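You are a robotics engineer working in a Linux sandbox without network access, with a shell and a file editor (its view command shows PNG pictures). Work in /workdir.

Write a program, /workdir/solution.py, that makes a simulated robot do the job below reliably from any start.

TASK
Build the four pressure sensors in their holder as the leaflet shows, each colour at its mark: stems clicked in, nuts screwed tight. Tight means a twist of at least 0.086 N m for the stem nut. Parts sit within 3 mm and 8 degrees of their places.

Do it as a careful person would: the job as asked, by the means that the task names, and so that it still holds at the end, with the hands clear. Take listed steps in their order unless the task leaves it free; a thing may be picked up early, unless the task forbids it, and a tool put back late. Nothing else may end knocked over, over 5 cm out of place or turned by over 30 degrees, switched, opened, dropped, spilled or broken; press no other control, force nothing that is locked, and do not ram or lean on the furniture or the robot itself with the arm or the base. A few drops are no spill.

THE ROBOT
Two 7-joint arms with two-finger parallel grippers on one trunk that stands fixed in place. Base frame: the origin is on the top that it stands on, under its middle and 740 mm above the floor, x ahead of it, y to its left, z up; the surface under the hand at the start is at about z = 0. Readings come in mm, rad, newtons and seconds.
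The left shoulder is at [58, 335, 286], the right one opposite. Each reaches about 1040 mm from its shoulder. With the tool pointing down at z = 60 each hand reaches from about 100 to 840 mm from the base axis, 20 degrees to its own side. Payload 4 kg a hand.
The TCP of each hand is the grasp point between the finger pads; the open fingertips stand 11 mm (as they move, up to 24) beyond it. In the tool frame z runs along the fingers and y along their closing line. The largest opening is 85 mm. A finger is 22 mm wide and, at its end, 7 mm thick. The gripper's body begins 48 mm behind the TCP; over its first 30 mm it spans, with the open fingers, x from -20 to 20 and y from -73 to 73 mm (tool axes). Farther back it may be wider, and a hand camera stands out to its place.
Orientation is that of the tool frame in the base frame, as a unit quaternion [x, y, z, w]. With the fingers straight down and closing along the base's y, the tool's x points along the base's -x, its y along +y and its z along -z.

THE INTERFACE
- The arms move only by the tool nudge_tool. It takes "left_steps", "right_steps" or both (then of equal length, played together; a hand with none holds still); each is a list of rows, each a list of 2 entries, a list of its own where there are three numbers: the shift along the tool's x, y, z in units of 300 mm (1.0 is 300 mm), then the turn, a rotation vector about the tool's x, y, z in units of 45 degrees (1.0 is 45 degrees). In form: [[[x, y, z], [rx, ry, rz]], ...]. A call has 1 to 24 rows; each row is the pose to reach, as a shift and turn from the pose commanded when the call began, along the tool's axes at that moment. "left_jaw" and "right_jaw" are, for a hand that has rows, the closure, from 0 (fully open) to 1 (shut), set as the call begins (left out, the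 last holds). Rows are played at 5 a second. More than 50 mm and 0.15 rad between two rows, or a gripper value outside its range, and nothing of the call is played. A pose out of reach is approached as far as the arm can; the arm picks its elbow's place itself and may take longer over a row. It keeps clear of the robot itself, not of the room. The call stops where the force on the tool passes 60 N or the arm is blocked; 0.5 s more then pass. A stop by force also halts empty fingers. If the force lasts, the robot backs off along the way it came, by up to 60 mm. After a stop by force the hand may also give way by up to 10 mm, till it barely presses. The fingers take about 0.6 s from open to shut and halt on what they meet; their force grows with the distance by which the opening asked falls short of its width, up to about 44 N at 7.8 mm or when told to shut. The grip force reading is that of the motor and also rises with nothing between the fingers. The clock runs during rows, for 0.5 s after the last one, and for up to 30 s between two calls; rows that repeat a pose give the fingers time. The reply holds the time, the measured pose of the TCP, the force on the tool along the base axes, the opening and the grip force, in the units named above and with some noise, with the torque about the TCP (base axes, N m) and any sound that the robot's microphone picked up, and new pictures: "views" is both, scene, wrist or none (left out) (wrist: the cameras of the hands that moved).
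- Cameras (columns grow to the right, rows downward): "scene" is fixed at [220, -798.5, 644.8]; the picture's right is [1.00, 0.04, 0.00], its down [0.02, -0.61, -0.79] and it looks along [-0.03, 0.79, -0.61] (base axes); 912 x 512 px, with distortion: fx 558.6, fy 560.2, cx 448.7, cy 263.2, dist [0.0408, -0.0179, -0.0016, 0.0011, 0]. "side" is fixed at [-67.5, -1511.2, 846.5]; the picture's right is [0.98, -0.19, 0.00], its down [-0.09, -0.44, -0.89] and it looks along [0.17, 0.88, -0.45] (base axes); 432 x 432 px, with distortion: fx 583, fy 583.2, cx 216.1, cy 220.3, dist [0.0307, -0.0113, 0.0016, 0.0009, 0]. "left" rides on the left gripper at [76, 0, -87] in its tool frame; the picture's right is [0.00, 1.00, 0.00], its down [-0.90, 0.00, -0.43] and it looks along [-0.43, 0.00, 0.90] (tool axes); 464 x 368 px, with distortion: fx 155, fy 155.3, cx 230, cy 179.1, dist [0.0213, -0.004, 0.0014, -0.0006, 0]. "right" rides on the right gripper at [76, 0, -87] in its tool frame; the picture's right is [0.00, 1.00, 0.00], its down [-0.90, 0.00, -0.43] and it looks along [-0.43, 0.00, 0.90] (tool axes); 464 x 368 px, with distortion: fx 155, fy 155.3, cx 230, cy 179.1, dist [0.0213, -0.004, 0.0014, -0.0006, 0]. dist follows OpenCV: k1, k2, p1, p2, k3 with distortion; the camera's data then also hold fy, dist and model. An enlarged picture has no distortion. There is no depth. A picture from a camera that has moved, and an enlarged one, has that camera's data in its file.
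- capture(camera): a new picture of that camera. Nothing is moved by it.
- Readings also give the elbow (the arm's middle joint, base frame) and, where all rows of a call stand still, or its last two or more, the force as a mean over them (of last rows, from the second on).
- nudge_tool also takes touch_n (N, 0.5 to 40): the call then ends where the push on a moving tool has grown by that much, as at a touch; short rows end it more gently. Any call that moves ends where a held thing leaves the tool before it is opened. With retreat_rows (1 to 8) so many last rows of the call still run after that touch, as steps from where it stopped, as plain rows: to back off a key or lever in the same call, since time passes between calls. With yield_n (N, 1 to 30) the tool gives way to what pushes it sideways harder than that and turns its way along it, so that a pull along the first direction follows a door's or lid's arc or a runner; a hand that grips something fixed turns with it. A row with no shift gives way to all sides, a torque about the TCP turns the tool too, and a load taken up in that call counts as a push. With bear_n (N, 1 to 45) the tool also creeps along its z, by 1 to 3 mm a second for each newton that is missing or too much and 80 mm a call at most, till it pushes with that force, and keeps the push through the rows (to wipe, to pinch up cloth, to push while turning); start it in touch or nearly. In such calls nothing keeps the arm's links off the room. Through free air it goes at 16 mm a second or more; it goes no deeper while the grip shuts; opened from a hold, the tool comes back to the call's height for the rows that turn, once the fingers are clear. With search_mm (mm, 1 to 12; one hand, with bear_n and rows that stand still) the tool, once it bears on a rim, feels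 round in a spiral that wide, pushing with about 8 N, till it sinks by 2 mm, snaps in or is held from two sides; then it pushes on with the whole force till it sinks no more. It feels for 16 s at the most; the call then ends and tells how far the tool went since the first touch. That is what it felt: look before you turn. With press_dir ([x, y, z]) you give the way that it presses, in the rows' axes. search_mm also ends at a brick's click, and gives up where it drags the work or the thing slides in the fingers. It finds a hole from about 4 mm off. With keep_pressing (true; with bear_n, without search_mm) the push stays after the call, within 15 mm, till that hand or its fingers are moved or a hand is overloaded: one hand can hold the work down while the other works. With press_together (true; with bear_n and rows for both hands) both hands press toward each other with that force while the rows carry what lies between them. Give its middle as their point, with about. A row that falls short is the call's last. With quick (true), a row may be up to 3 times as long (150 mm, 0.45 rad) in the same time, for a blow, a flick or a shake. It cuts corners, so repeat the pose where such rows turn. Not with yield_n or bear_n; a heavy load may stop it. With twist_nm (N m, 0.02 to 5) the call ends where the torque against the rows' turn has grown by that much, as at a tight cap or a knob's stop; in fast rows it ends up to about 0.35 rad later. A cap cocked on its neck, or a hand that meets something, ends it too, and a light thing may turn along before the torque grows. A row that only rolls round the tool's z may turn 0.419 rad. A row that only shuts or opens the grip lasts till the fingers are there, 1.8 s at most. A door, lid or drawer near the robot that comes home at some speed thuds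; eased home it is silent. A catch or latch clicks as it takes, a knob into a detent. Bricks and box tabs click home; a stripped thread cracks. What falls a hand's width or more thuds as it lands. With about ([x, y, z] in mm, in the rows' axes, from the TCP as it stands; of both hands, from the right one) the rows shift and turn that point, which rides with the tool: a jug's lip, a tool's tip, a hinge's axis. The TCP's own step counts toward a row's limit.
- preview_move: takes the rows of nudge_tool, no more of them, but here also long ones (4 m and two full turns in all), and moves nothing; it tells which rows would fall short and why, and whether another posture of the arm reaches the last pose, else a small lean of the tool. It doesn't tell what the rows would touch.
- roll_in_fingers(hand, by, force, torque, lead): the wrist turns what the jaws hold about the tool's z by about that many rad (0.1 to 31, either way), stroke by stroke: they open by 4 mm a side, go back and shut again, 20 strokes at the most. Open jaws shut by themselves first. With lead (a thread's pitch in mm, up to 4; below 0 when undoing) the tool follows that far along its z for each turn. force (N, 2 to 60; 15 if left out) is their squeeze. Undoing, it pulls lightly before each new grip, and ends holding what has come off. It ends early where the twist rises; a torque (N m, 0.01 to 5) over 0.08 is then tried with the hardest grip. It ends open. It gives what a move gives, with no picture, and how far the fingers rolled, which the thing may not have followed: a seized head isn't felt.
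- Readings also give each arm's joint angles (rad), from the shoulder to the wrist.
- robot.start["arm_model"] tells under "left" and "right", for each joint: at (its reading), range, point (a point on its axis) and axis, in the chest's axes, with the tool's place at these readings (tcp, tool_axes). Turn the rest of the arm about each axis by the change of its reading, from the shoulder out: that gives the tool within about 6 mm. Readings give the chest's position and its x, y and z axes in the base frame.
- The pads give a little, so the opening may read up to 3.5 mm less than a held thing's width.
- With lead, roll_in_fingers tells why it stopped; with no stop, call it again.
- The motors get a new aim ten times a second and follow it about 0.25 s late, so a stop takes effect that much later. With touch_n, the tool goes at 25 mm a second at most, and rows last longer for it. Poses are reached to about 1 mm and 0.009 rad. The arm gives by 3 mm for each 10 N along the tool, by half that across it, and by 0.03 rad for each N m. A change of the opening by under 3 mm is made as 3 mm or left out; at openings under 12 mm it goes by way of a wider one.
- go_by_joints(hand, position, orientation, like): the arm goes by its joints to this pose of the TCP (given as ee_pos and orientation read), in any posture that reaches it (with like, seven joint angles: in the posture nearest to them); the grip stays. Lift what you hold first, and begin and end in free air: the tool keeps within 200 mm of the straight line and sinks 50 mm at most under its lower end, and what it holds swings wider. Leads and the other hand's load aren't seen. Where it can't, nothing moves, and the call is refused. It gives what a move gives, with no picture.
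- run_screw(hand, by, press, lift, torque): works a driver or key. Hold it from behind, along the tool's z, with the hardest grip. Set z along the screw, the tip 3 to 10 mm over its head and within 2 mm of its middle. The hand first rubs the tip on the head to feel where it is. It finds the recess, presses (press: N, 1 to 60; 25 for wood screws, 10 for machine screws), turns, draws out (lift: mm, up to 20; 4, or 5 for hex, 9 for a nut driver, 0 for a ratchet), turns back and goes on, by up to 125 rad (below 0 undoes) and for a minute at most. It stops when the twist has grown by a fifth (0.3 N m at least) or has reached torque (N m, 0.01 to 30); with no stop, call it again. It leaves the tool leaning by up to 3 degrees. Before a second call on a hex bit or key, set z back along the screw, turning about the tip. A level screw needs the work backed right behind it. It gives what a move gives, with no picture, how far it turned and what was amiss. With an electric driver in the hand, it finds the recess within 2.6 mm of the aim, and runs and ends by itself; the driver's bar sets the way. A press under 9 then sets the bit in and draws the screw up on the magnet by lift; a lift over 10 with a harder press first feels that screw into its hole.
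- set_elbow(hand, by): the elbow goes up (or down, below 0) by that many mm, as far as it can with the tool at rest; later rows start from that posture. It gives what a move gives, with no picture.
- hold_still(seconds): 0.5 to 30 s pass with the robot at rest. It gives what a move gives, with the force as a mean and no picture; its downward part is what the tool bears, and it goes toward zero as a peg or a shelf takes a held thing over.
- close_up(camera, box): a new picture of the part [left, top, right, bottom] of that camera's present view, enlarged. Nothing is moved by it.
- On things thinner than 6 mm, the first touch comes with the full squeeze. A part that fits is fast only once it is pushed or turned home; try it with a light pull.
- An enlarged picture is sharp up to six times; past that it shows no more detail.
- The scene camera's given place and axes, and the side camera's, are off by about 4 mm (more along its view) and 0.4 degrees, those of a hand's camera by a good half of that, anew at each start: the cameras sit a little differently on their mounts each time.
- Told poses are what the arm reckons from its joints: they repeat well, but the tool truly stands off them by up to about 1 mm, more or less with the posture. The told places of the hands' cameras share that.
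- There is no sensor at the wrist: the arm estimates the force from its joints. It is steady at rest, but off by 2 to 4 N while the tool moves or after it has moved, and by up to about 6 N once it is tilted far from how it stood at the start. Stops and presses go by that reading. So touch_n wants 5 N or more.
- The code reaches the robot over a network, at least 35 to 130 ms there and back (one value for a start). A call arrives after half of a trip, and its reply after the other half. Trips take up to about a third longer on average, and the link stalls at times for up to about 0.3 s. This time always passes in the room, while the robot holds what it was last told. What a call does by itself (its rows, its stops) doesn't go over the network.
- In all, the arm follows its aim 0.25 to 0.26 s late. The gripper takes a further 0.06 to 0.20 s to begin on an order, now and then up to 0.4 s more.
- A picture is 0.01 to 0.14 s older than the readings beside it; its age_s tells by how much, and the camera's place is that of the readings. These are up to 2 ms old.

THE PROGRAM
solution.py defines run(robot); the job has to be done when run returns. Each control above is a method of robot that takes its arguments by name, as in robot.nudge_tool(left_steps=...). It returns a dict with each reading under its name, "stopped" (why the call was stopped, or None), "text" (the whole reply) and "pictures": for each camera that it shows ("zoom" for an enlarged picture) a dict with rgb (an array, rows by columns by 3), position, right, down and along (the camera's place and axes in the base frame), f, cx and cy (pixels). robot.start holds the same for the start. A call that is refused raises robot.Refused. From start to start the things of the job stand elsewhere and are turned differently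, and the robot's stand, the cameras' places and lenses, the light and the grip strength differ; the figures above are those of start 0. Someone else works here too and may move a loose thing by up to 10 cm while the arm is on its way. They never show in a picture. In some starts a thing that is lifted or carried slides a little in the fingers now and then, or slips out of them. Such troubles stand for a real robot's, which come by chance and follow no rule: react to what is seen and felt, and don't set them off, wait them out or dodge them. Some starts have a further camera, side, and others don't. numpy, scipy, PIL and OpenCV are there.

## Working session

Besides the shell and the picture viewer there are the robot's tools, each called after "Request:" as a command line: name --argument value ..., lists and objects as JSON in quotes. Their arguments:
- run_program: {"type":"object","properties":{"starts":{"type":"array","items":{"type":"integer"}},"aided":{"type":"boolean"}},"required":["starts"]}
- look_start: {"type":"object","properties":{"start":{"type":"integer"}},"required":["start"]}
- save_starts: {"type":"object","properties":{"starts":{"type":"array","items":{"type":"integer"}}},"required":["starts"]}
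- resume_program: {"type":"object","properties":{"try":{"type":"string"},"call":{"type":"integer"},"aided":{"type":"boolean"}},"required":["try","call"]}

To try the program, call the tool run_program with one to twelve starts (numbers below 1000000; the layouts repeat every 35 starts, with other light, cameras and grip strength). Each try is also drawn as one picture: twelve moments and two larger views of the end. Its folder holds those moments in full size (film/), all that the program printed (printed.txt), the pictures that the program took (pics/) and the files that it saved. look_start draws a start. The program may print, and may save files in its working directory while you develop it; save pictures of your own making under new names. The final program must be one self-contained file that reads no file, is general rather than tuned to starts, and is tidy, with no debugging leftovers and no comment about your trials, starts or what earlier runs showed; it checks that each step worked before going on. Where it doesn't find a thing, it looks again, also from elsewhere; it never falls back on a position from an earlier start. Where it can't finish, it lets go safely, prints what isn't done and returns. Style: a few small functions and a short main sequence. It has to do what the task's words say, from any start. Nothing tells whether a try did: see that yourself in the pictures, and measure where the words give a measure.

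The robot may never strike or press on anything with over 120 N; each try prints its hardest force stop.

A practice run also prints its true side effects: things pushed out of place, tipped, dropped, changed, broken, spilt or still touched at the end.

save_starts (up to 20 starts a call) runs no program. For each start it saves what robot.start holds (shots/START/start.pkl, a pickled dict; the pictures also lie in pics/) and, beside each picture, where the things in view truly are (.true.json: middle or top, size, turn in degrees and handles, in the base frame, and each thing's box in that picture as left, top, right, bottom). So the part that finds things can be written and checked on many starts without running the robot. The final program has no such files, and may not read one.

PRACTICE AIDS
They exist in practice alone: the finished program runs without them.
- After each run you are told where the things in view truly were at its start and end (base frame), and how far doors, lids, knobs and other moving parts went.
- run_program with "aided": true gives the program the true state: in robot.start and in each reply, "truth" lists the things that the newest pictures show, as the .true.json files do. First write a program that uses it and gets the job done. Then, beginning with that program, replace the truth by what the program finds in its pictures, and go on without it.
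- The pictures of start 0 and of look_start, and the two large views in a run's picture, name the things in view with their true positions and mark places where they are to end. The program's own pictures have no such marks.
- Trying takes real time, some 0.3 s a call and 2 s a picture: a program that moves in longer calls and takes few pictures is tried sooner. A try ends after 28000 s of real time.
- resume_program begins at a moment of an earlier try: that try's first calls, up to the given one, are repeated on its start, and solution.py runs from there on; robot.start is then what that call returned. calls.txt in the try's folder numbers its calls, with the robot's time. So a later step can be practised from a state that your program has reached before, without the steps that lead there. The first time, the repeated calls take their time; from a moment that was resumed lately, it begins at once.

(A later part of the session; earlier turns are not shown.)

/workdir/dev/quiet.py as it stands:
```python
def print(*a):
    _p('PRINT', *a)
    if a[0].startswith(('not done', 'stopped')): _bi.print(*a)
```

Request:
run_program --starts '[48,57,59,62,85,1006,2001,3003,4010,5019,6038,7777]'

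```text
start 48: the program ran to its end; ended at 1922 s after 716 calls; force stops 0; side effects: none; picture: runs/035_start48/film.png
truly, at the start (base frame, mm): wheel sensor middle [244.0, 105.0, 9.0], turned 55.0 degrees; rubber grommet middle [461.0, 263.0, 5.0], turned 84.0 degrees; wheel sensor middle [420.0, 313.0, 9.0], turned -111.0 degrees; rubber grommet middle [448.0, 43.0, 5.0], turned 151.0 degrees; wheel sensor middle [376.0, 142.0, 9.0], turned 158.0 degrees; rubber grommet middle [304.0, -68.0, 5.0], turned 136.0 degrees; wheel sensor middle [445.0, 180.0, 9.0], turned 124.0 degrees; rubber grommet middle [573.0, -360.0, 5.0], turned 42.0 degrees; sensor stem middle [430.0, -432.0, 6.0], turned -83.0 degrees; stem nut middle [307.0, -350.0, 11.0], turned 32.0 degrees; sensor stem middle [349.0, -527.0, 6.0], turned -120.0 degrees; stem nut middle [201.0, -415.0, 11.0], turned -5.0 degrees; sensor stem middle [407.0, -277.0, 6.0], turned 156.0 degrees; stem nut middle [267.0, -480.0, 11.0], turned -147.0 degrees; sensor stem middle [370.0, -345.0, 34.0], turned -90.0 degrees; stem nut middle [256.0, -223.0, 11.0], turned 18.0 degrees
truly, at the end (base frame, mm): wheel sensor middle [380.0, 25.0, 17.0], turned 91.0 degrees; rubber grommet middle [380.0, -46.0, 33.0], turned 46.0 degrees; wheel sensor middle [380.0, -45.0, 17.0], turned -89.0 degrees; rubber grommet middle [380.0, -114.0, 33.0], turned 139.0 degrees; wheel sensor middle [380.0, -115.0, 17.0], turned 91.0 degrees; rubber grommet middle [380.0, 25.0, 33.0], turned 138.0 degrees; wheel sensor middle [380.0, -185.0, 17.0], turned 91.0 degrees; rubber grommet middle [380.0, -186.0, 33.0], turned 98.0 degrees; sensor stem middle [380.0, 25.0, 43.0], turned 106.0 degrees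; stem nut middle [380.0, 25.0, 48.0], turned 13.0 degrees; sensor stem middle [380.0, -45.0, 43.0], turned -134.0 degrees; stem nut middle [380.0, -45.0, 48.0], turned -61.0 degrees; sensor stem middle [380.0, -115.0, 43.0], turned 59.0 degrees; stem nut middle [380.0, -115.0, 48.0], turned -109.0 degrees; sensor stem middle [380.0, -185.0, 43.0], turned -54.0 degrees; stem nut middle [380.0, -185.0, 48.0], turned -7.0 degrees
red sensor: it is no longer there
yellow sensor's stem: it slipped out of the fingers
not done: nothing

start 57: the program ran to its end; ended at 1950 s after 745 calls; force stops 0; side effects: none; picture: runs/035_start57/film.png
truly, at the start (base frame, mm): wheel sensor middle [271.0, 113.0, 9.0], turned -158.0 degrees; rubber grommet middle [204.0, -21.0, 5.0], turned -163.0 degrees; wheel sensor middle [355.0, 356.0, 9.0], turned 60.0 degrees; rubber grommet middle [247.0, 258.0, 5.0], turned 161.0 degrees; wheel sensor middle [557.0, 322.0, 9.0], turned 125.0 degrees; rubber grommet middle [222.0, -151.0, 5.0], turned 106.0 degrees; wheel sensor middle [500.0, 418.0, 9.0], turned 147.0 degrees; rubber grommet middle [475.0, 7.0, 5.0], turned 24.0 degrees; sensor stem middle [410.0, -263.0, 6.0], turned 161.0 degrees; stem nut middle [298.0, -135.0, 11.0], turned -17.0 degrees; sensor stem middle [358.0, -339.0, 6.0], turned -134.0 degrees; stem nut middle [266.0, -231.0, 11.0], turned -171.0 degrees; sensor stem middle [449.0, -135.0, 6.0], turned 143.0 degrees; stem nut middle [426.0, -414.0, 11.0], turned 98.0 degrees; sensor stem middle [452.0, -203.0, 6.0], turned -104.0 degrees; stem nut middle [187.0, -64.0, 11.0], turned 1.0 degrees
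truly, at the end (base frame, mm): wheel sensor middle [380.0, 175.0, 17.0], turned -89.0 degrees; rubber grommet middle [381.0, -35.0, 33.0], turned 171.0 degrees; wheel sensor middle [380.0, 105.0, 17.0], turned 91.0 degrees; rubber grommet middle [380.0, 105.0, 33.0], turned 145.0 degrees; wheel sensor middle [380.0, 35.0, 17.0], turned 91.0 degrees; rubber grommet middle [380.0, 175.0, 33.0], turned 147.0 degrees; wheel sensor middle [380.0, -35.0, 17.0], turned 91.0 degrees; rubber grommet middle [380.0, 34.0, 33.0], turned 30.0 degrees; sensor stem middle [380.0, 175.0, 43.0], turned -75.0 degrees; stem nut middle [380.0, 175.0, 48.0], turned 25.0 degrees; sensor stem middle [380.0, 105.0, 43.0], turned -164.0 degrees; stem nut middle [380.0, 105.0, 48.0], turned 118.0 degrees; sensor stem middle [380.0, 35.0, 43.0], turned 16.0 degrees; stem nut middle [380.0, 35.0, 48.0], turned 147.0 degrees; sensor stem middle [380.0, -35.0, 43.0], turned -119.0 degrees; stem nut middle [380.0, -35.0, 48.0], turned -64.0 degrees
green sensor: it is no longer there
not done: nothing

start 59: the program ran to its end; ended at 1854 s after 702 calls; force stops 0; side effects: none; picture: runs/035_start59/film.png
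truly, at the start (base frame, mm): wheel sensor middle [132.0, 104.0, 9.0], turned -47.0 degrees; rubber grommet middle [171.0, -5.0, 5.0], turned -4.0 degrees; wheel sensor middle [269.0, 262.0, 9.0], turned 178.0 degrees; rubber grommet middle [309.0, 3.0, 5.0], turned -149.0 degrees; wheel sensor middle [351.0, 72.0, 9.0], turned 31.0 degrees; rubber grommet middle [172.0, -388.0, 5.0], turned -142.0 degrees; wheel sensor middle [347.0, 235.0, 9.0], turned -25.0 degrees; rubber grommet middle [166.0, -245.0, 5.0], turned -105.0 degrees; sensor stem middle [362.0, -458.0, 6.0], turned -158.0 degrees; stem nut middle [305.0, -227.0, 11.0], turned -56.0 degrees; sensor stem middle [357.0, -517.0, 6.0], turned -54.0 degrees; stem nut middle [258.0, -380.0, 11.0], turned 11.0 degrees; sensor stem middle [371.0, -305.0, 11.0], turned -105.0 degrees; stem nut middle [345.0, -581.0, 11.0], turned 35.0 degrees; sensor stem middle [396.0, -344.0, 6.0], turned -52.0 degrees; stem nut middle [252.0, -239.0, 11.0], turned 67.0 degrees
truly, at the end (base frame, mm): wheel sensor middle [380.0, -25.0, 17.0], turned -89.0 degrees; rubber grommet middle [380.0, -164.0, 33.0], turned 16.0 degrees; wheel sensor middle [380.0, -95.0, 17.0], turned 91.0 degrees; rubber grommet middle [381.0, -235.0, 33.0], turned -180.0 degrees; wheel sensor middle [380.0, -165.0, 17.0], turned 90.0 degrees; rubber grommet middle [380.0, -95.0, 33.0], turned 170.0 degrees; wheel sensor middle [380.0, -235.0, 17.0], turned -89.0 degrees; rubber grommet middle [380.0, -26.0, 33.0], turned 10.0 degrees; sensor stem middle [380.0, -25.0, 43.0], turned -75.0 degrees; stem nut middle [380.0, -25.0, 48.0], turned -65.0 degrees; sensor stem middle [380.0, -95.0, 43.0], turned -14.0 degrees; stem nut middle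 [380.0, -95.0, 48.0], turned -49.0 degrees; sensor stem middle [380.0, -165.0, 43.0], turned -73.0 degrees; stem nut middle [380.0, -165.0, 48.0], turned 86.0 degrees; sensor stem middle [380.0, -235.0, 43.0], turned 121.0 degrees; stem nut middle [380.0, -235.0, 48.0], turned 87.0 degrees
not done: nothing

start 62: the program ran to its end; ended at 1861 s after 696 calls; force stops 0; side effects: none; picture: runs/035_start62/film.png
truly, at the start (base frame, mm): wheel sensor middle [161.0, 142.0, 9.0], turned -101.0 degrees; rubber grommet middle [208.0, -130.0, 5.0], turned 154.0 degrees; wheel sensor middle [243.0, 216.0, 9.0], turned -94.0 degrees; rubber grommet middle [271.0, -273.0, 5.0], turned -102.0 degrees; wheel sensor middle [312.0, 125.0, 9.0], turned -65.0 degrees; rubber grommet middle [273.0, 19.0, 5.0], turned 26.0 degrees; wheel sensor middle [414.0, 256.0, 9.0], turned 52.0 degrees; rubber grommet middle [506.0, 39.0, 5.0], turned -132.0 degrees; sensor stem middle [428.0, -425.0, 6.0], turned -108.0 degrees; stem nut middle [169.0, -204.0, 11.0], turned -148.0 degrees; sensor stem middle [437.0, -513.0, 6.0], turned -99.0 degrees; stem nut middle [310.0, -305.0, 11.0], turned -103.0 degrees; sensor stem middle [410.0, -263.0, 10.0], turned -138.0 degrees; stem nut middle [296.0, -351.0, 11.0], turned -149.0 degrees; sensor stem middle [455.0, -342.0, 6.0], turned -108.0 degrees; stem nut middle [277.0, -188.0, 11.0], turned 43.0 degrees
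truly, at the end (base frame, mm): wheel sensor middle [380.0, 25.0, 17.0], turned -89.0 degrees; rubber grommet middle [380.0, 25.0, 33.0], turned 172.0 degrees; wheel sensor middle [380.0, -45.0, 17.0], turned -89.0 degrees; rubber grommet middle [381.0, -45.0, 33.0], turned -87.0 degrees; wheel sensor middle [380.0, -115.0, 17.0], turned -89.0 degrees; rubber grommet middle [381.0, -115.0, 33.0], turned 32.0 degrees; wheel sensor middle [380.0, -185.0, 17.0], turned 91.0 degrees; rubber grommet middle [379.0, -185.0, 33.0], turned -164.0 degrees; sensor stem middle [380.0, 25.0, 43.0], turned -59.0 degrees; stem nut middle [380.0, 25.0, 48.0], turned -169.0 degrees; sensor stem middle [380.0, -45.0, 43.0], turned -118.0 degrees; stem nut middle [380.0, -45.0, 48.0], turned -65.0 degrees; sensor stem middle [380.0, -115.0, 43.0], turned -59.0 degrees; stem nut middle [380.0, -115.0, 48.0], turned -31.0 degrees; sensor stem middle [380.0, -185.0, 43.0], turned -26.0 degrees; stem nut middle [380.0, -185.0, 48.0], turned 41.0 degrees
not done: nothing

start 85: the program ran to its end; ended at 1830 s after 704 calls; force stops 0; side effects: none; picture: runs/035_start85/film.png
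truly, at the start (base frame, mm): wheel sensor middle [182.0, 148.0, 9.0], turned -179.0 degrees; rubber grommet middle [156.0, 441.0, 5.0], turned 174.0 degrees; wheel sensor middle [241.0, 242.0, 9.0], turned 18.0 degrees; rubber grommet middle [286.0, -88.0, 5.0], turned 30.0 degrees; wheel sensor middle [458.0, 231.0, 9.0], turned -105.0 degrees; rubber grommet middle [477.0, 89.0, 5.0], turned 94.0 degrees; wheel sensor middle [365.0, 390.0, 9.0], turned -174.0 degrees; rubber grommet middle [298.0, 183.0, 5.0], turned -53.0 degrees; sensor stem middle [309.0, -241.0, 6.0], turned -45.0 degrees; stem nut middle [245.0, -90.0, 11.0], turned -75.0 degrees; sensor stem middle [363.0, -341.0, 6.0], turned -136.0 degrees; stem nut middle [283.0, -271.0, 11.0], turned 165.0 degrees; sensor stem middle [435.0, -164.0, 6.0], turned -98.0 degrees; stem nut middle [85.0, -205.0, 11.0], turned -93.0 degrees; sensor stem middle [370.0, -195.0, 34.0], turned -90.0 degrees; stem nut middle [207.0, -112.0, 11.0], turned 11.0 degrees
truly, at the end (base frame, mm): wheel sensor middle [380.0, 175.0, 17.0], turned 91.0 degrees; rubber grommet middle [380.0, 175.0, 33.0], turned -152.0 degrees; wheel sensor middle [380.0, 105.0, 17.0], turned 91.0 degrees; rubber grommet middle [381.0, 105.0, 33.0], turned 41.0 degrees; wheel sensor middle [380.0, 35.0, 17.0], turned -89.0 degrees; rubber grommet middle [380.0, -35.0, 33.0], turned 93.0 degrees; wheel sensor middle [380.0, -35.0, 17.0], turned 91.0 degrees; rubber grommet middle [381.0, 35.0, 33.0], turned -68.0 degrees; sensor stem middle [380.0, 175.0, 43.0], turned -73.0 degrees; stem nut middle [380.0, 175.0, 48.0], turned -138.0 degrees; sensor stem middle [380.0, 105.0, 43.0], turned 152.0 degrees; stem nut middle [380.0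, 105.0, 48.0], turned -109.0 degrees; sensor stem middle [380.0, 35.0, 43.0], turned -29.0 degrees; stem nut middle [380.0, 35.0, 48.0], turned -16.0 degrees; sensor stem middle [380.0, -35.0, 43.0], turned 33.0 degrees; stem nut middle [380.0, -35.0, 48.0], turned 12.0 degrees
green sensor's stem: it slipped out of the fingers
not done: nothing

start 1006: the program ran to its end; ended at 1768 s after 679 calls; force stops 0; side effects: none; picture: runs/035_start1006/film.png
truly, at the start (base frame, mm): wheel sensor middle [284.0, 89.0, 9.0], turned -89.0 degrees; rubber grommet middle [299.0, 322.0, 5.0], turned 91.0 degrees; wheel sensor middle [253.0, 163.0, 9.0], turned -87.0 degrees; rubber grommet middle [284.0, -44.0, 5.0], turned 95.0 degrees; wheel sensor middle [396.0, 172.0, 9.0], turned 157.0 degrees; rubber grommet middle [224.0, -70.0, 5.0], turned 91.0 degrees; wheel sensor middle [381.0, 314.0, 9.0], turned -42.0 degrees; rubber grommet middle [465.0, -360.0, 5.0], turned -49.0 degrees; sensor stem middle [370.0, -395.0, 34.0], turned -90.0 degrees; stem nut middle [92.0, -248.0, 11.0], turned -145.0 degrees; sensor stem middle [334.0, -525.0, 6.0], turned -42.0 degrees; stem nut middle [176.0, -357.0, 11.0], turned -133.0 degrees; sensor stem middle [334.0, -296.0, 6.0], turned -28.0 degrees; stem nut middle [263.0, -449.0, 11.0], turned 96.0 degrees; sensor stem middle [370.0, -345.0, 34.0], turned -90.0 degrees; stem nut middle [155.0, -155.0, 11.0], turned -59.0 degrees
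truly, at the end (base frame, mm): wheel sensor middle [380.0, 25.0, 17.0], turned -89.0 degrees; rubber grommet middle [380.0, -115.0, 33.0], turned 46.0 degrees; wheel sensor middle [380.0, -45.0, 17.0], turned -89.0 degrees; rubber grommet middle [381.0, -45.0, 33.0], turned 105.0 degrees; wheel sensor middle [380.0, -115.0, 17.0], turned 91.0 degrees; rubber grommet middle [381.0, 25.0, 33.0], turned 83.0 degrees; wheel sensor middle [380.0, -185.0, 17.0], turned -89.0 degrees; rubber grommet middle [381.0, -185.0, 33.0], turned -11.0 degrees; sensor stem middle [380.0, 25.0, 43.0], turned -33.0 degrees; stem nut middle [380.0, 25.0, 48.0], turned -173.0 degrees; sensor stem middle [380.0, -45.0, 43.0], turned -73.0 degrees; stem nut middle [380.0, -45.0, 48.0], turned 176.0 degrees; sensor stem middle [380.0, -115.0, 43.0], turned -180.0 degrees; stem nut middle [380.0, -115.0, 48.0], turned 131.0 degrees; sensor stem middle [380.0, -185.0, 43.0], turned -40.0 degrees; stem nut middle [380.0, -185.0, 48.0], turned -62.0 degrees
blue sensor's nut: it is no longer there
not done: nothing

start 2001: the program ran to its end; ended at 2155 s after 802 calls; force stops 0; side effects: none; picture: runs/035_start2001/film.png
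truly, at the start (base frame, mm): wheel sensor middle [248.0, 260.0, 9.0], turned 99.0 degrees; rubber grommet middle [206.0, -72.0, 5.0], turned -78.0 degrees; wheel sensor middle [155.0, 422.0, 9.0], turned -94.0 degrees; rubber grommet middle [136.0, 106.0, 5.0], turned 140.0 degrees; wheel sensor middle [228.0, 324.0, 9.0], turned -68.0 degrees; rubber grommet middle [60.0, -81.0, 5.0], turned 98.0 degrees; wheel sensor middle [336.0, 443.0, 9.0], turned -12.0 degrees; rubber grommet middle [72.0, 202.0, 5.0], turned 144.0 degrees; sensor stem middle [305.0, -281.0, 34.0], turned -119.0 degrees; stem nut middle [90.0, -132.0, 11.0], turned 42.0 degrees; sensor stem middle [221.0, -307.0, 6.0], turned -107.0 degrees; stem nut middle [154.0, -167.0, 11.0], turned -126.0 degrees; sensor stem middle [322.0, -188.0, 6.0], turned -40.0 degrees; stem nut middle [136.0, -313.0, 11.0], turned 12.0 degrees; sensor stem middle [225.0, -227.0, 6.0], turned 11.0 degrees; stem nut middle [160.0, -5.0, 11.0], turned -31.0 degrees
truly, at the end (base frame, mm): wheel sensor middle [281.0, 175.0, 17.0], turned 91.0 degrees; rubber grommet middle [279.0, -35.0, 33.0], turned -67.0 degrees; wheel sensor middle [280.0, 105.0, 17.0], turned 91.0 degrees; rubber grommet middle [281.0, 35.0, 33.0], turned 133.0 degrees; wheel sensor middle [280.0, 35.0, 17.0], turned 91.0 degrees; rubber grommet middle [281.0, 174.0, 33.0], turned 147.0 degrees; wheel sensor middle [280.0, -35.0, 17.0], turned -89.0 degrees; rubber grommet middle [280.0, 105.0, 33.0], turned 134.0 degrees; sensor stem middle [281.0, 175.0, 43.0], turned -3.0 degrees; stem nut middle [281.0, 175.0, 48.0], turned 83.0 degrees; sensor stem middle [280.0, 105.0, 43.0], turned -179.0 degrees; stem nut middle [280.0, 105.0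, 48.0], turned -48.0 degrees; sensor stem middle [280.0, 35.0, 43.0], turned 17.0 degrees; stem nut middle [280.0, 35.0, 48.0], turned -64.0 degrees; sensor stem middle [280.0, -35.0, 43.0], turned -41.0 degrees; stem nut middle [280.0, -35.0, 48.0], turned -49.0 degrees
red sensor's stem: it slipped out of the fingers
green sensor's stem: the fingers did not get hold of it
green sensor's stem: the fingers did not get hold of it
green sensor's stem: the fingers did not get hold of it
green sensor's stem: the fingers did not get hold of it
green sensor's stem: the fingers did not get hold of it
not done: nothing

start 3003: the program ran to its end; ended at 2310 s after 888 calls; force stops 0; side effects: none; picture: runs/035_start3003/film.png
truly, at the start (base frame, mm): wheel sensor middle [308.0, -180.0, 9.0], turned -16.0 degrees; rubber grommet middle [235.0, 166.0, 5.0], turned -115.0 degrees; wheel sensor middle [219.0, -73.0, 9.0], turned -163.0 degrees; rubber grommet middle [547.0, 135.0, 5.0], turned 16.0 degrees; wheel sensor middle [256.0, 48.0, 9.0], turned -106.0 degrees; rubber grommet middle [511.0, -132.0, 5.0], turned 89.0 degrees; wheel sensor middle [184.0, 19.0, 9.0], turned 25.0 degrees; rubber grommet middle [388.0, -200.0, 5.0], turned 135.0 degrees; sensor stem middle [835.0, 79.0, 6.0], turned -27.0 degrees; stem nut middle [703.0, -170.0, 11.0], turned 20.0 degrees; sensor stem middle [946.0, -31.0, 6.0], turned -14.0 degrees; stem nut middle [861.0, -120.0, 11.0], turned 87.0 degrees; sensor stem middle [690.0, 21.0, 14.0], turned -11.0 degrees; stem nut middle [941.0, -91.0, 11.0], turned -176.0 degrees; sensor stem middle [795.0, 20.0, 34.0], turned 0.0 degrees; stem nut middle [573.0, -233.0, 11.0], turned -24.0 degrees
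truly, at the end (base frame, mm): wheel sensor middle [425.0, 30.0, 17.0], turned 1.0 degrees; rubber grommet middle [426.0, 30.0, 33.0], turned -137.0 degrees; wheel sensor middle [495.0, 30.0, 17.0], turned -179.0 degrees; rubber grommet middle [636.0, 30.0, 33.0], turned 4.0 degrees; wheel sensor middle [565.0, 30.0, 17.0], turned 1.0 degrees; rubber grommet middle [566.0, 30.0, 33.0], turned 107.0 degrees; wheel sensor middle [635.0, 30.0, 17.0], turned 0.0 degrees; rubber grommet middle [495.0, 30.0, 33.0], turned 162.0 degrees; sensor stem middle [425.0, 30.0, 43.0], turned -138.0 degrees; stem nut middle [425.0, 30.0, 48.0], turned 25.0 degrees; sensor stem middle [495.0, 30.0, 43.0], turned -165.0 degrees; stem nut middle [495.0, 30.0, 48.0], turned -154.0 degrees; sensor stem middle [565.0, 30.0, 43.0], turned 77.0 degrees; stem nut middle [565.0, 30.0, 48.0], turned -92.0 degrees; sensor stem middle [635.0, 30.0, 43.0], turned 56.0 degrees; stem nut middle [635.0, 30.0, 48.0], turned -35.0 degrees
green sensor: the fingers did not get hold of it
red sensor's stem: no hand can get at it
red sensor's stem: no hand can get at it
red sensor's stem: no hand can get at it
red sensor's stem: it slipped out of the fingers
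red sensor's stem: no hand can get at it
red sensor's stem: no hand can get there
red sensor's stem: no hand can get at it
red sensor's stem: no hand can get there
red sensor's stem: no hand can get at it
red sensor's stem: no hand can get there
red sensor's stem: no hand can get at it
red sensor's stem: no hand can get there
red sensor's stem: no hand can get at it
blue sensor's nut: it slipped out of the fingers
not done: nothing

start 4010: the program ran to its end; ended at 2076 s after 804 calls; force stops 0; side effects: none; picture: runs/035_start4010/film.png
truly, at the start (base frame, mm): wheel sensor middle [150.0, 79.0, 9.0], turned -18.0 degrees; rubber grommet middle [245.0, -131.0, 5.0], turned 7.0 degrees; wheel sensor middle [167.0, 276.0, 9.0], turned 178.0 degrees; rubber grommet middle [443.0, -55.0, 5.0], turned 39.0 degrees; wheel sensor middle [237.0, 203.0, 9.0], turned 16.0 degrees; rubber grommet middle [394.0, -277.0, 5.0], turned -55.0 degrees; wheel sensor middle [468.0, 350.0, 9.0], turned 93.0 degrees; rubber grommet middle [186.0, -173.0, 5.0], turned 65.0 degrees; sensor stem middle [310.0, -399.0, 6.0], turned -13.0 degrees; stem nut middle [101.0, -208.0, 11.0], turned -161.0 degrees; sensor stem middle [383.0, -502.0, 6.0], turned -154.0 degrees; stem nut middle [136.0, -313.0, 11.0], turned 0.0 degrees; sensor stem middle [345.0, -227.0, 14.0], turned 159.0 degrees; stem nut middle [220.0, -302.0, 11.0], turned 149.0 degrees; sensor stem middle [311.0, -349.0, 6.0], turned -96.0 degrees; stem nut middle [327.0, -293.0, 11.0], turned 18.0 degrees
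truly, at the end (base frame, mm): wheel sensor middle [380.0, 25.0, 17.0], turned -89.0 degrees; rubber grommet middle [379.0, -45.0, 33.0], turned 33.0 degrees; wheel sensor middle [380.0, -45.0, 17.0], turned -89.0 degrees; rubber grommet middle [380.0, -185.0, 33.0], turned 33.0 degrees; wheel sensor middle [380.0, -115.0, 17.0], turned -89.0 degrees; rubber grommet middle [379.0, -115.0, 33.0], turned -32.0 degrees; wheel sensor middle [380.0, -185.0, 17.0], turned 91.0 degrees; rubber grommet middle [380.0, 25.0, 33.0], turned 104.0 degrees; sensor stem middle [380.0, 25.0, 43.0], turned 107.0 degrees; stem nut middle [380.0, 25.0, 48.0], turned -138.0 degrees; sensor stem middle [380.0, -45.0, 43.0], turned -117.0 degrees; stem nut middle [380.0, -45.0, 48.0], turned -50.0 degrees; sensor stem middle [380.0, -115.0, 43.0], turned -29.0 degrees; stem nut middle [380.0, -115.0, 48.0], turned 145.0 degrees; sensor stem middle [380.0, -185.0, 43.0], turned 165.0 degrees; stem nut middle [380.0, -185.0, 48.0], turned -64.0 degrees
blue sensor: it slipped out of the fingers
green sensor's stem: it slipped out of the fingers
green sensor's grommet: the fingers did not get hold of it
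not done: nothing

start 5019: the program ran to its end; ended at 1910 s after 734 calls; force stops 0; side effects: none; picture: runs/035_start5019/film.png
truly, at the start (base frame, mm): wheel sensor middle [204.0, 34.0, 9.0], turned -11.0 degrees; rubber grommet middle [151.0, 50.0, 5.0], turned -22.0 degrees; wheel sensor middle [295.0, 266.0, 9.0], turned 136.0 degrees; rubber grommet middle [449.0, 183.0, 5.0], turned -47.0 degrees; wheel sensor middle [315.0, 139.0, 9.0], turned 81.0 degrees; rubber grommet middle [244.0, -79.0, 5.0], turned -99.0 degrees; wheel sensor middle [523.0, 232.0, 9.0], turned -153.0 degrees; rubber grommet middle [477.0, -316.0, 5.0], turned -12.0 degrees; sensor stem middle [338.0, -381.0, 34.0], turned -106.0 degrees; stem nut middle [234.0, -392.0, 11.0], turned -30.0 degrees; sensor stem middle [369.0, -487.0, 6.0], turned -74.0 degrees; stem nut middle [169.0, -379.0, 11.0], turned 54.0 degrees; sensor stem middle [292.0, -278.0, 6.0], turned -130.0 degrees; stem nut middle [117.0, -504.0, 11.0], turned -132.0 degrees; sensor stem middle [318.0, -329.0, 6.0], turned 15.0 degrees; stem nut middle [175.0, -209.0, 11.0], turned -16.0 degrees
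truly, at the end (base frame, mm): wheel sensor middle [380.0, 25.0, 17.0], turned 91.0 degrees; rubber grommet middle [380.0, 25.0, 33.0], turned -44.0 degrees; wheel sensor middle [380.0, -45.0, 17.0], turned 91.0 degrees; rubber grommet middle [380.0, -116.0, 33.0], turned -79.0 degrees; wheel sensor middle [380.0, -115.0, 17.0], turned 91.0 degrees; rubber grommet middle [380.0, -46.0, 33.0], turned -76.0 degrees; wheel sensor middle [380.0, -185.0, 17.0], turned 91.0 degrees; rubber grommet middle [380.0, -184.0, 33.0], turned 12.0 degrees; sensor stem middle [380.0, 25.0, 43.0], turned 49.0 degrees; stem nut middle [380.0, 25.0, 48.0], turned -77.0 degrees; sensor stem middle [380.0, -45.0, 43.0], turned -44.0 degrees; stem nut middle [380.0, -45.0, 48.0], turned 26.0 degrees; sensor stem middle [380.0, -115.0, 43.0], turned -178.0 degrees; stem nut middle [380.0, -115.0, 48.0], turned 178.0 degrees; sensor stem middle [380.0, -185.0, 43.0], turned -165.0 degrees; stem nut middle [380.0, -185.0, 48.0], turned 24.0 degrees
yellow sensor: it slipped out of the fingers
blue sensor: the fingers did not get hold of it
not done: nothing

start 6038: the program ran to its end; ended at 1901 s after 700 calls; force stops 0; side effects: none; picture: runs/035_start6038/film.png
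truly, at the start (base frame, mm): wheel sensor middle [163.0, -7.0, 9.0], turned -36.0 degrees; rubber grommet middle [378.0, 273.0, 5.0], turned -90.0 degrees; wheel sensor middle [268.0, 181.0, 9.0], turned -139.0 degrees; rubber grommet middle [232.0, -84.0, 5.0], turned 102.0 degrees; wheel sensor middle [290.0, 66.0, 9.0], turned -109.0 degrees; rubber grommet middle [248.0, -226.0, 5.0], turned -158.0 degrees; wheel sensor middle [480.0, 170.0, 9.0], turned -81.0 degrees; rubber grommet middle [168.0, -91.0, 5.0], turned -92.0 degrees; sensor stem middle [334.0, -486.0, 6.0], turned 12.0 degrees; stem nut middle [167.0, -279.0, 11.0], turned 96.0 degrees; sensor stem middle [462.0, -501.0, 6.0], turned 4.0 degrees; stem nut middle [297.0, -458.0, 11.0], turned 81.0 degrees; sensor stem middle [368.0, -294.0, 13.0], turned 133.0 degrees; stem nut middle [199.0, -465.0, 11.0], turned -14.0 degrees; sensor stem middle [393.0, -370.0, 6.0], turned -156.0 degrees; stem nut middle [300.0, -259.0, 11.0], turned -37.0 degrees
truly, at the end (base frame, mm): wheel sensor middle [380.0, -25.0, 17.0], turned -89.0 degrees; rubber grommet middle [380.0, -236.0, 33.0], turned -97.0 degrees; wheel sensor middle [380.0, -95.0, 17.0], turned -89.0 degrees; rubber grommet middle [380.0, -96.0, 33.0], turned 123.0 degrees; wheel sensor middle [380.0, -165.0, 17.0], turned 91.0 degrees; rubber grommet middle [380.0, -165.0, 33.0], turned -138.0 degrees; wheel sensor middle [380.0, -235.0, 17.0], turned -91.0 degrees; rubber grommet middle [380.0, -26.0, 33.0], turned -63.0 degrees; sensor stem middle [380.0, -25.0, 43.0], turned 135.0 degrees; stem nut middle [380.0, -25.0, 48.0], turned 25.0 degrees; sensor stem middle [380.0, -95.0, 43.0], turned -26.0 degrees; stem nut middle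 [380.0, -95.0, 48.0], turned 118.0 degrees; sensor stem middle [380.0, -165.0, 43.0], turned 170.0 degrees; stem nut middle [380.0, -165.0, 48.0], turned 115.0 degrees; sensor stem middle [380.0, -235.0, 43.0], turned -60.0 degrees; stem nut middle [380.0, -235.0, 48.0], turned -52.0 degrees
not done: nothing

start 7777: the program ran to its end; ended at 2043 s after 769 calls; force stops 0; side effects: none; picture: runs/035_start7777/film.png
truly, at the start (base frame, mm): wheel sensor middle [314.0, 259.0, 9.0], turned 153.0 degrees; rubber grommet middle [309.0, -4.0, 5.0], turned 165.0 degrees; wheel sensor middle [166.0, 343.0, 9.0], turned 149.0 degrees; rubber grommet middle [204.0, 12.0, 5.0], turned -173.0 degrees; wheel sensor middle [450.0, 232.0, 9.0], turned -76.0 degrees; rubber grommet middle [301.0, -122.0, 5.0], turned 14.0 degrees; wheel sensor middle [476.0, 300.0, 9.0], turned 5.0 degrees; rubber grommet middle [472.0, 151.0, 5.0], turned 60.0 degrees; sensor stem middle [327.0, -291.0, 6.0], turned -41.0 degrees; stem nut middle [192.0, -149.0, 11.0], turned 54.0 degrees; sensor stem middle [408.0, -330.0, 6.0], turned -20.0 degrees; stem nut middle [230.0, -239.0, 11.0], turned 0.0 degrees; sensor stem middle [384.0, -133.0, 14.0], turned -71.0 degrees; stem nut middle [264.0, -316.0, 11.0], turned -130.0 degrees; sensor stem middle [400.0, -167.0, 6.0], turned -120.0 degrees; stem nut middle [136.0, -25.0, 11.0], turned -62.0 degrees
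truly, at the end (base frame, mm): wheel sensor middle [380.0, 125.0, 17.0], turned 91.0 degrees; rubber grommet middle [379.0, -15.0, 33.0], turned -178.0 degrees; wheel sensor middle [380.0, 55.0, 17.0], turned -89.0 degrees; rubber grommet middle [380.0, 125.0, 33.0], turned -135.0 degrees; wheel sensor middle [380.0, -15.0, 17.0], turned -89.0 degrees; rubber grommet middle [381.0, 55.0, 33.0], turned 41.0 degrees; wheel sensor middle [380.0, -85.0, 17.0], turned -89.0 degrees; rubber grommet middle [380.0, -85.0, 33.0], turned 35.0 degrees; sensor stem middle [380.0, 125.0, 43.0], turned -74.0 degrees; stem nut middle [380.0, 125.0, 48.0], turned 55.0 degrees; sensor stem middle [380.0, 55.0, 43.0], turned 78.0 degrees; stem nut middle [380.0, 55.0, 48.0], turned 40.0 degrees; sensor stem middle [380.0, -15.0, 43.0], turned -134.0 degrees; stem nut middle [380.0, -15.0, 48.0], turned -79.0 degrees; sensor stem middle [380.0, -85.0, 43.0], turned 151.0 degrees; stem nut middle [380.0, -85.0, 48.0], turned -78.0 degrees
green sensor's stem: the fingers did not get hold of it
green sensor's nut: the fingers did not get hold of it
not done: nothing
```

```bash
cd /workdir && md5sum solution.py && wc -l solution.py && python3 -c "import ast;ast.parse(open('solution.py').read());print('ok')" && grep -nE "open\(|pickle|truth|imwrite|\.save\(" solution.py; ls -d runs/035*; ls runs/035_start3003* 
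```

```text
f9f1e857538a81a740af5cdf9b2b7472  solution.py
1520 solution.py
ok
runs/035_start1006
runs/035_start2001
runs/035_start3003
runs/035_start4010
runs/035_start48
runs/035_start5019
runs/035_start57
runs/035_start59
runs/035_start6038
runs/035_start62
runs/035_start7777
runs/035_start85
calls.txt
film
film.png
pics
printed.txt
solution.py
```

View /workdir/runs/035_start3003/film.png

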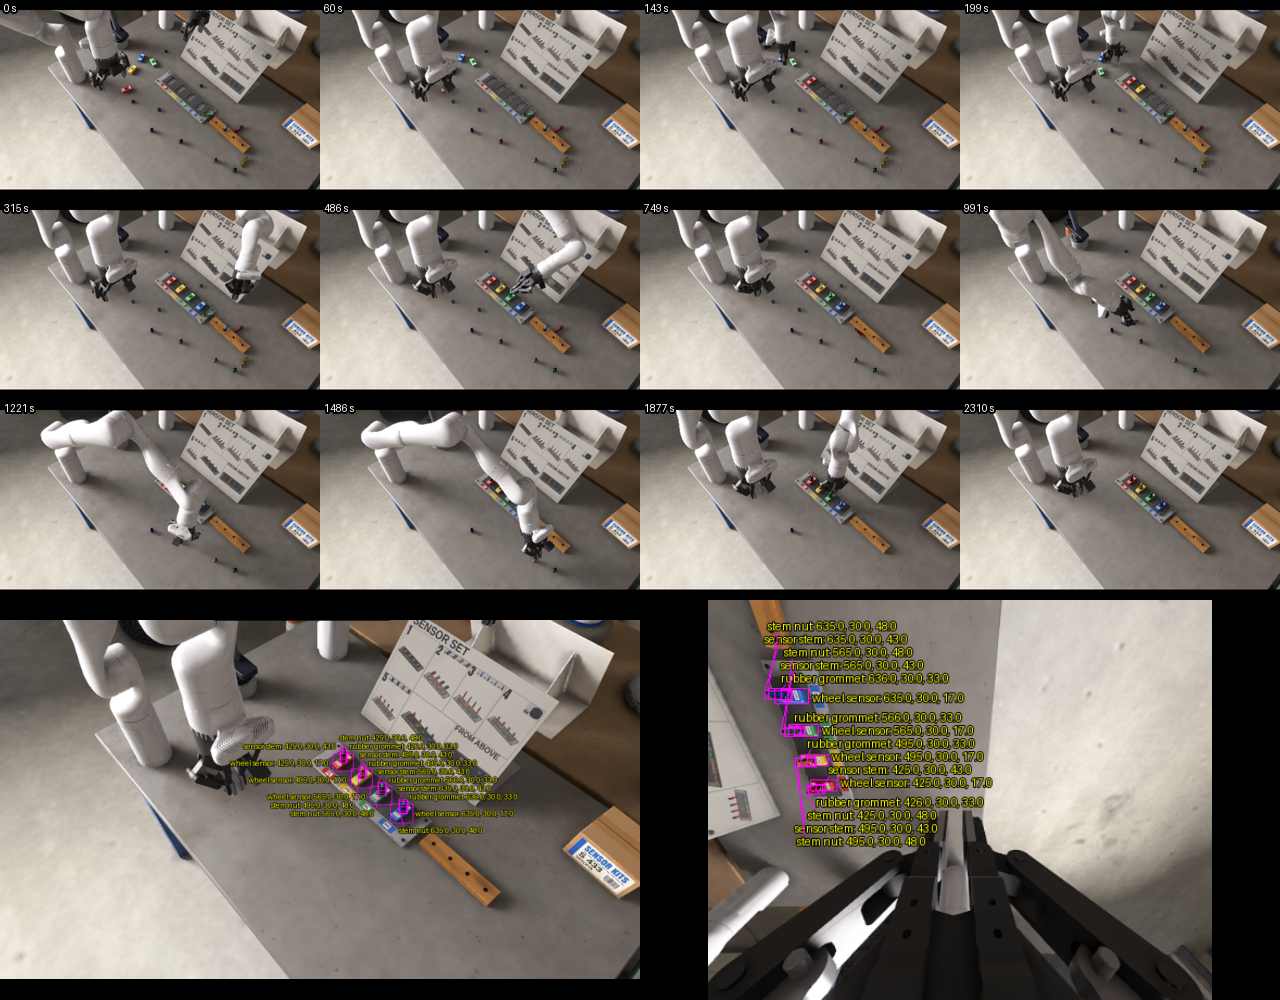

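```bash
cd /workdir && md5sum runs/035_start3003/solution.py && for d in runs/035*; do echo "== $d"; cat $d/printed.txt | cut -c1-200; done
```

```text
f9f1e857538a81a740af5cdf9b2b7472  runs/035_start3003/solution.py
== runs/035_start1006
blue sensor's nut: it is no longer there
not done: nothing
== runs/035_start2001
red sensor's stem: it slipped out of the fingers
green sensor's stem: the fingers did not get hold of it
green sensor's stem: the fingers did not get hold of it
green sensor's stem: the fingers did not get hold of it
green sensor's stem: the fingers did not get hold of it
green sensor's stem: the fingers did not get hold of it
not done: nothing
== runs/035_start3003
green sensor: the fingers did not get hold of it
red sensor's stem: no hand can get at it
red sensor's stem: no hand can get at it
red sensor's stem: no hand can get at it
red sensor's stem: it slipped out of the fingers
red sensor's stem: no hand can get at it
red sensor's stem: no hand can get there
red sensor's stem: no hand can get at it
red sensor's stem: no hand can get there
red sensor's stem: no hand can get at it
red sensor's stem: no hand can get there
red sensor's stem: no hand can get at it
red sensor's stem: no hand can get there
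red sensor's stem: no hand can get at it
blue sensor's nut: it slipped out of the fingers
not done: nothing
== runs/035_start4010
blue sensor: it slipped out of the fingers
green sensor's stem: it slipped out of the fingers
green sensor's grommet: the fingers did not get hold of it
not done: nothing
== runs/035_start48
red sensor: it is no longer there
yellow sensor's stem: it slipped out of the fingers
not done: nothing
== runs/035_start5019
yellow sensor: it slipped out of the fingers
blue sensor: the fingers did not get hold of it
not done: nothing
== runs/035_start57
green sensor: it is no longer there
not done: nothing
== runs/035_start59
not done: nothing
== runs/035_start6038
not done: nothing
== runs/035_start62
not done: nothing
== runs/035_start7777
green sensor's stem: the fingers did not get hold of it
green sensor's nut: the fingers did not get hold of it
not done: nothing
== runs/035_start85
green sensor's stem: it slipped out of the fingers
not done: nothing
```

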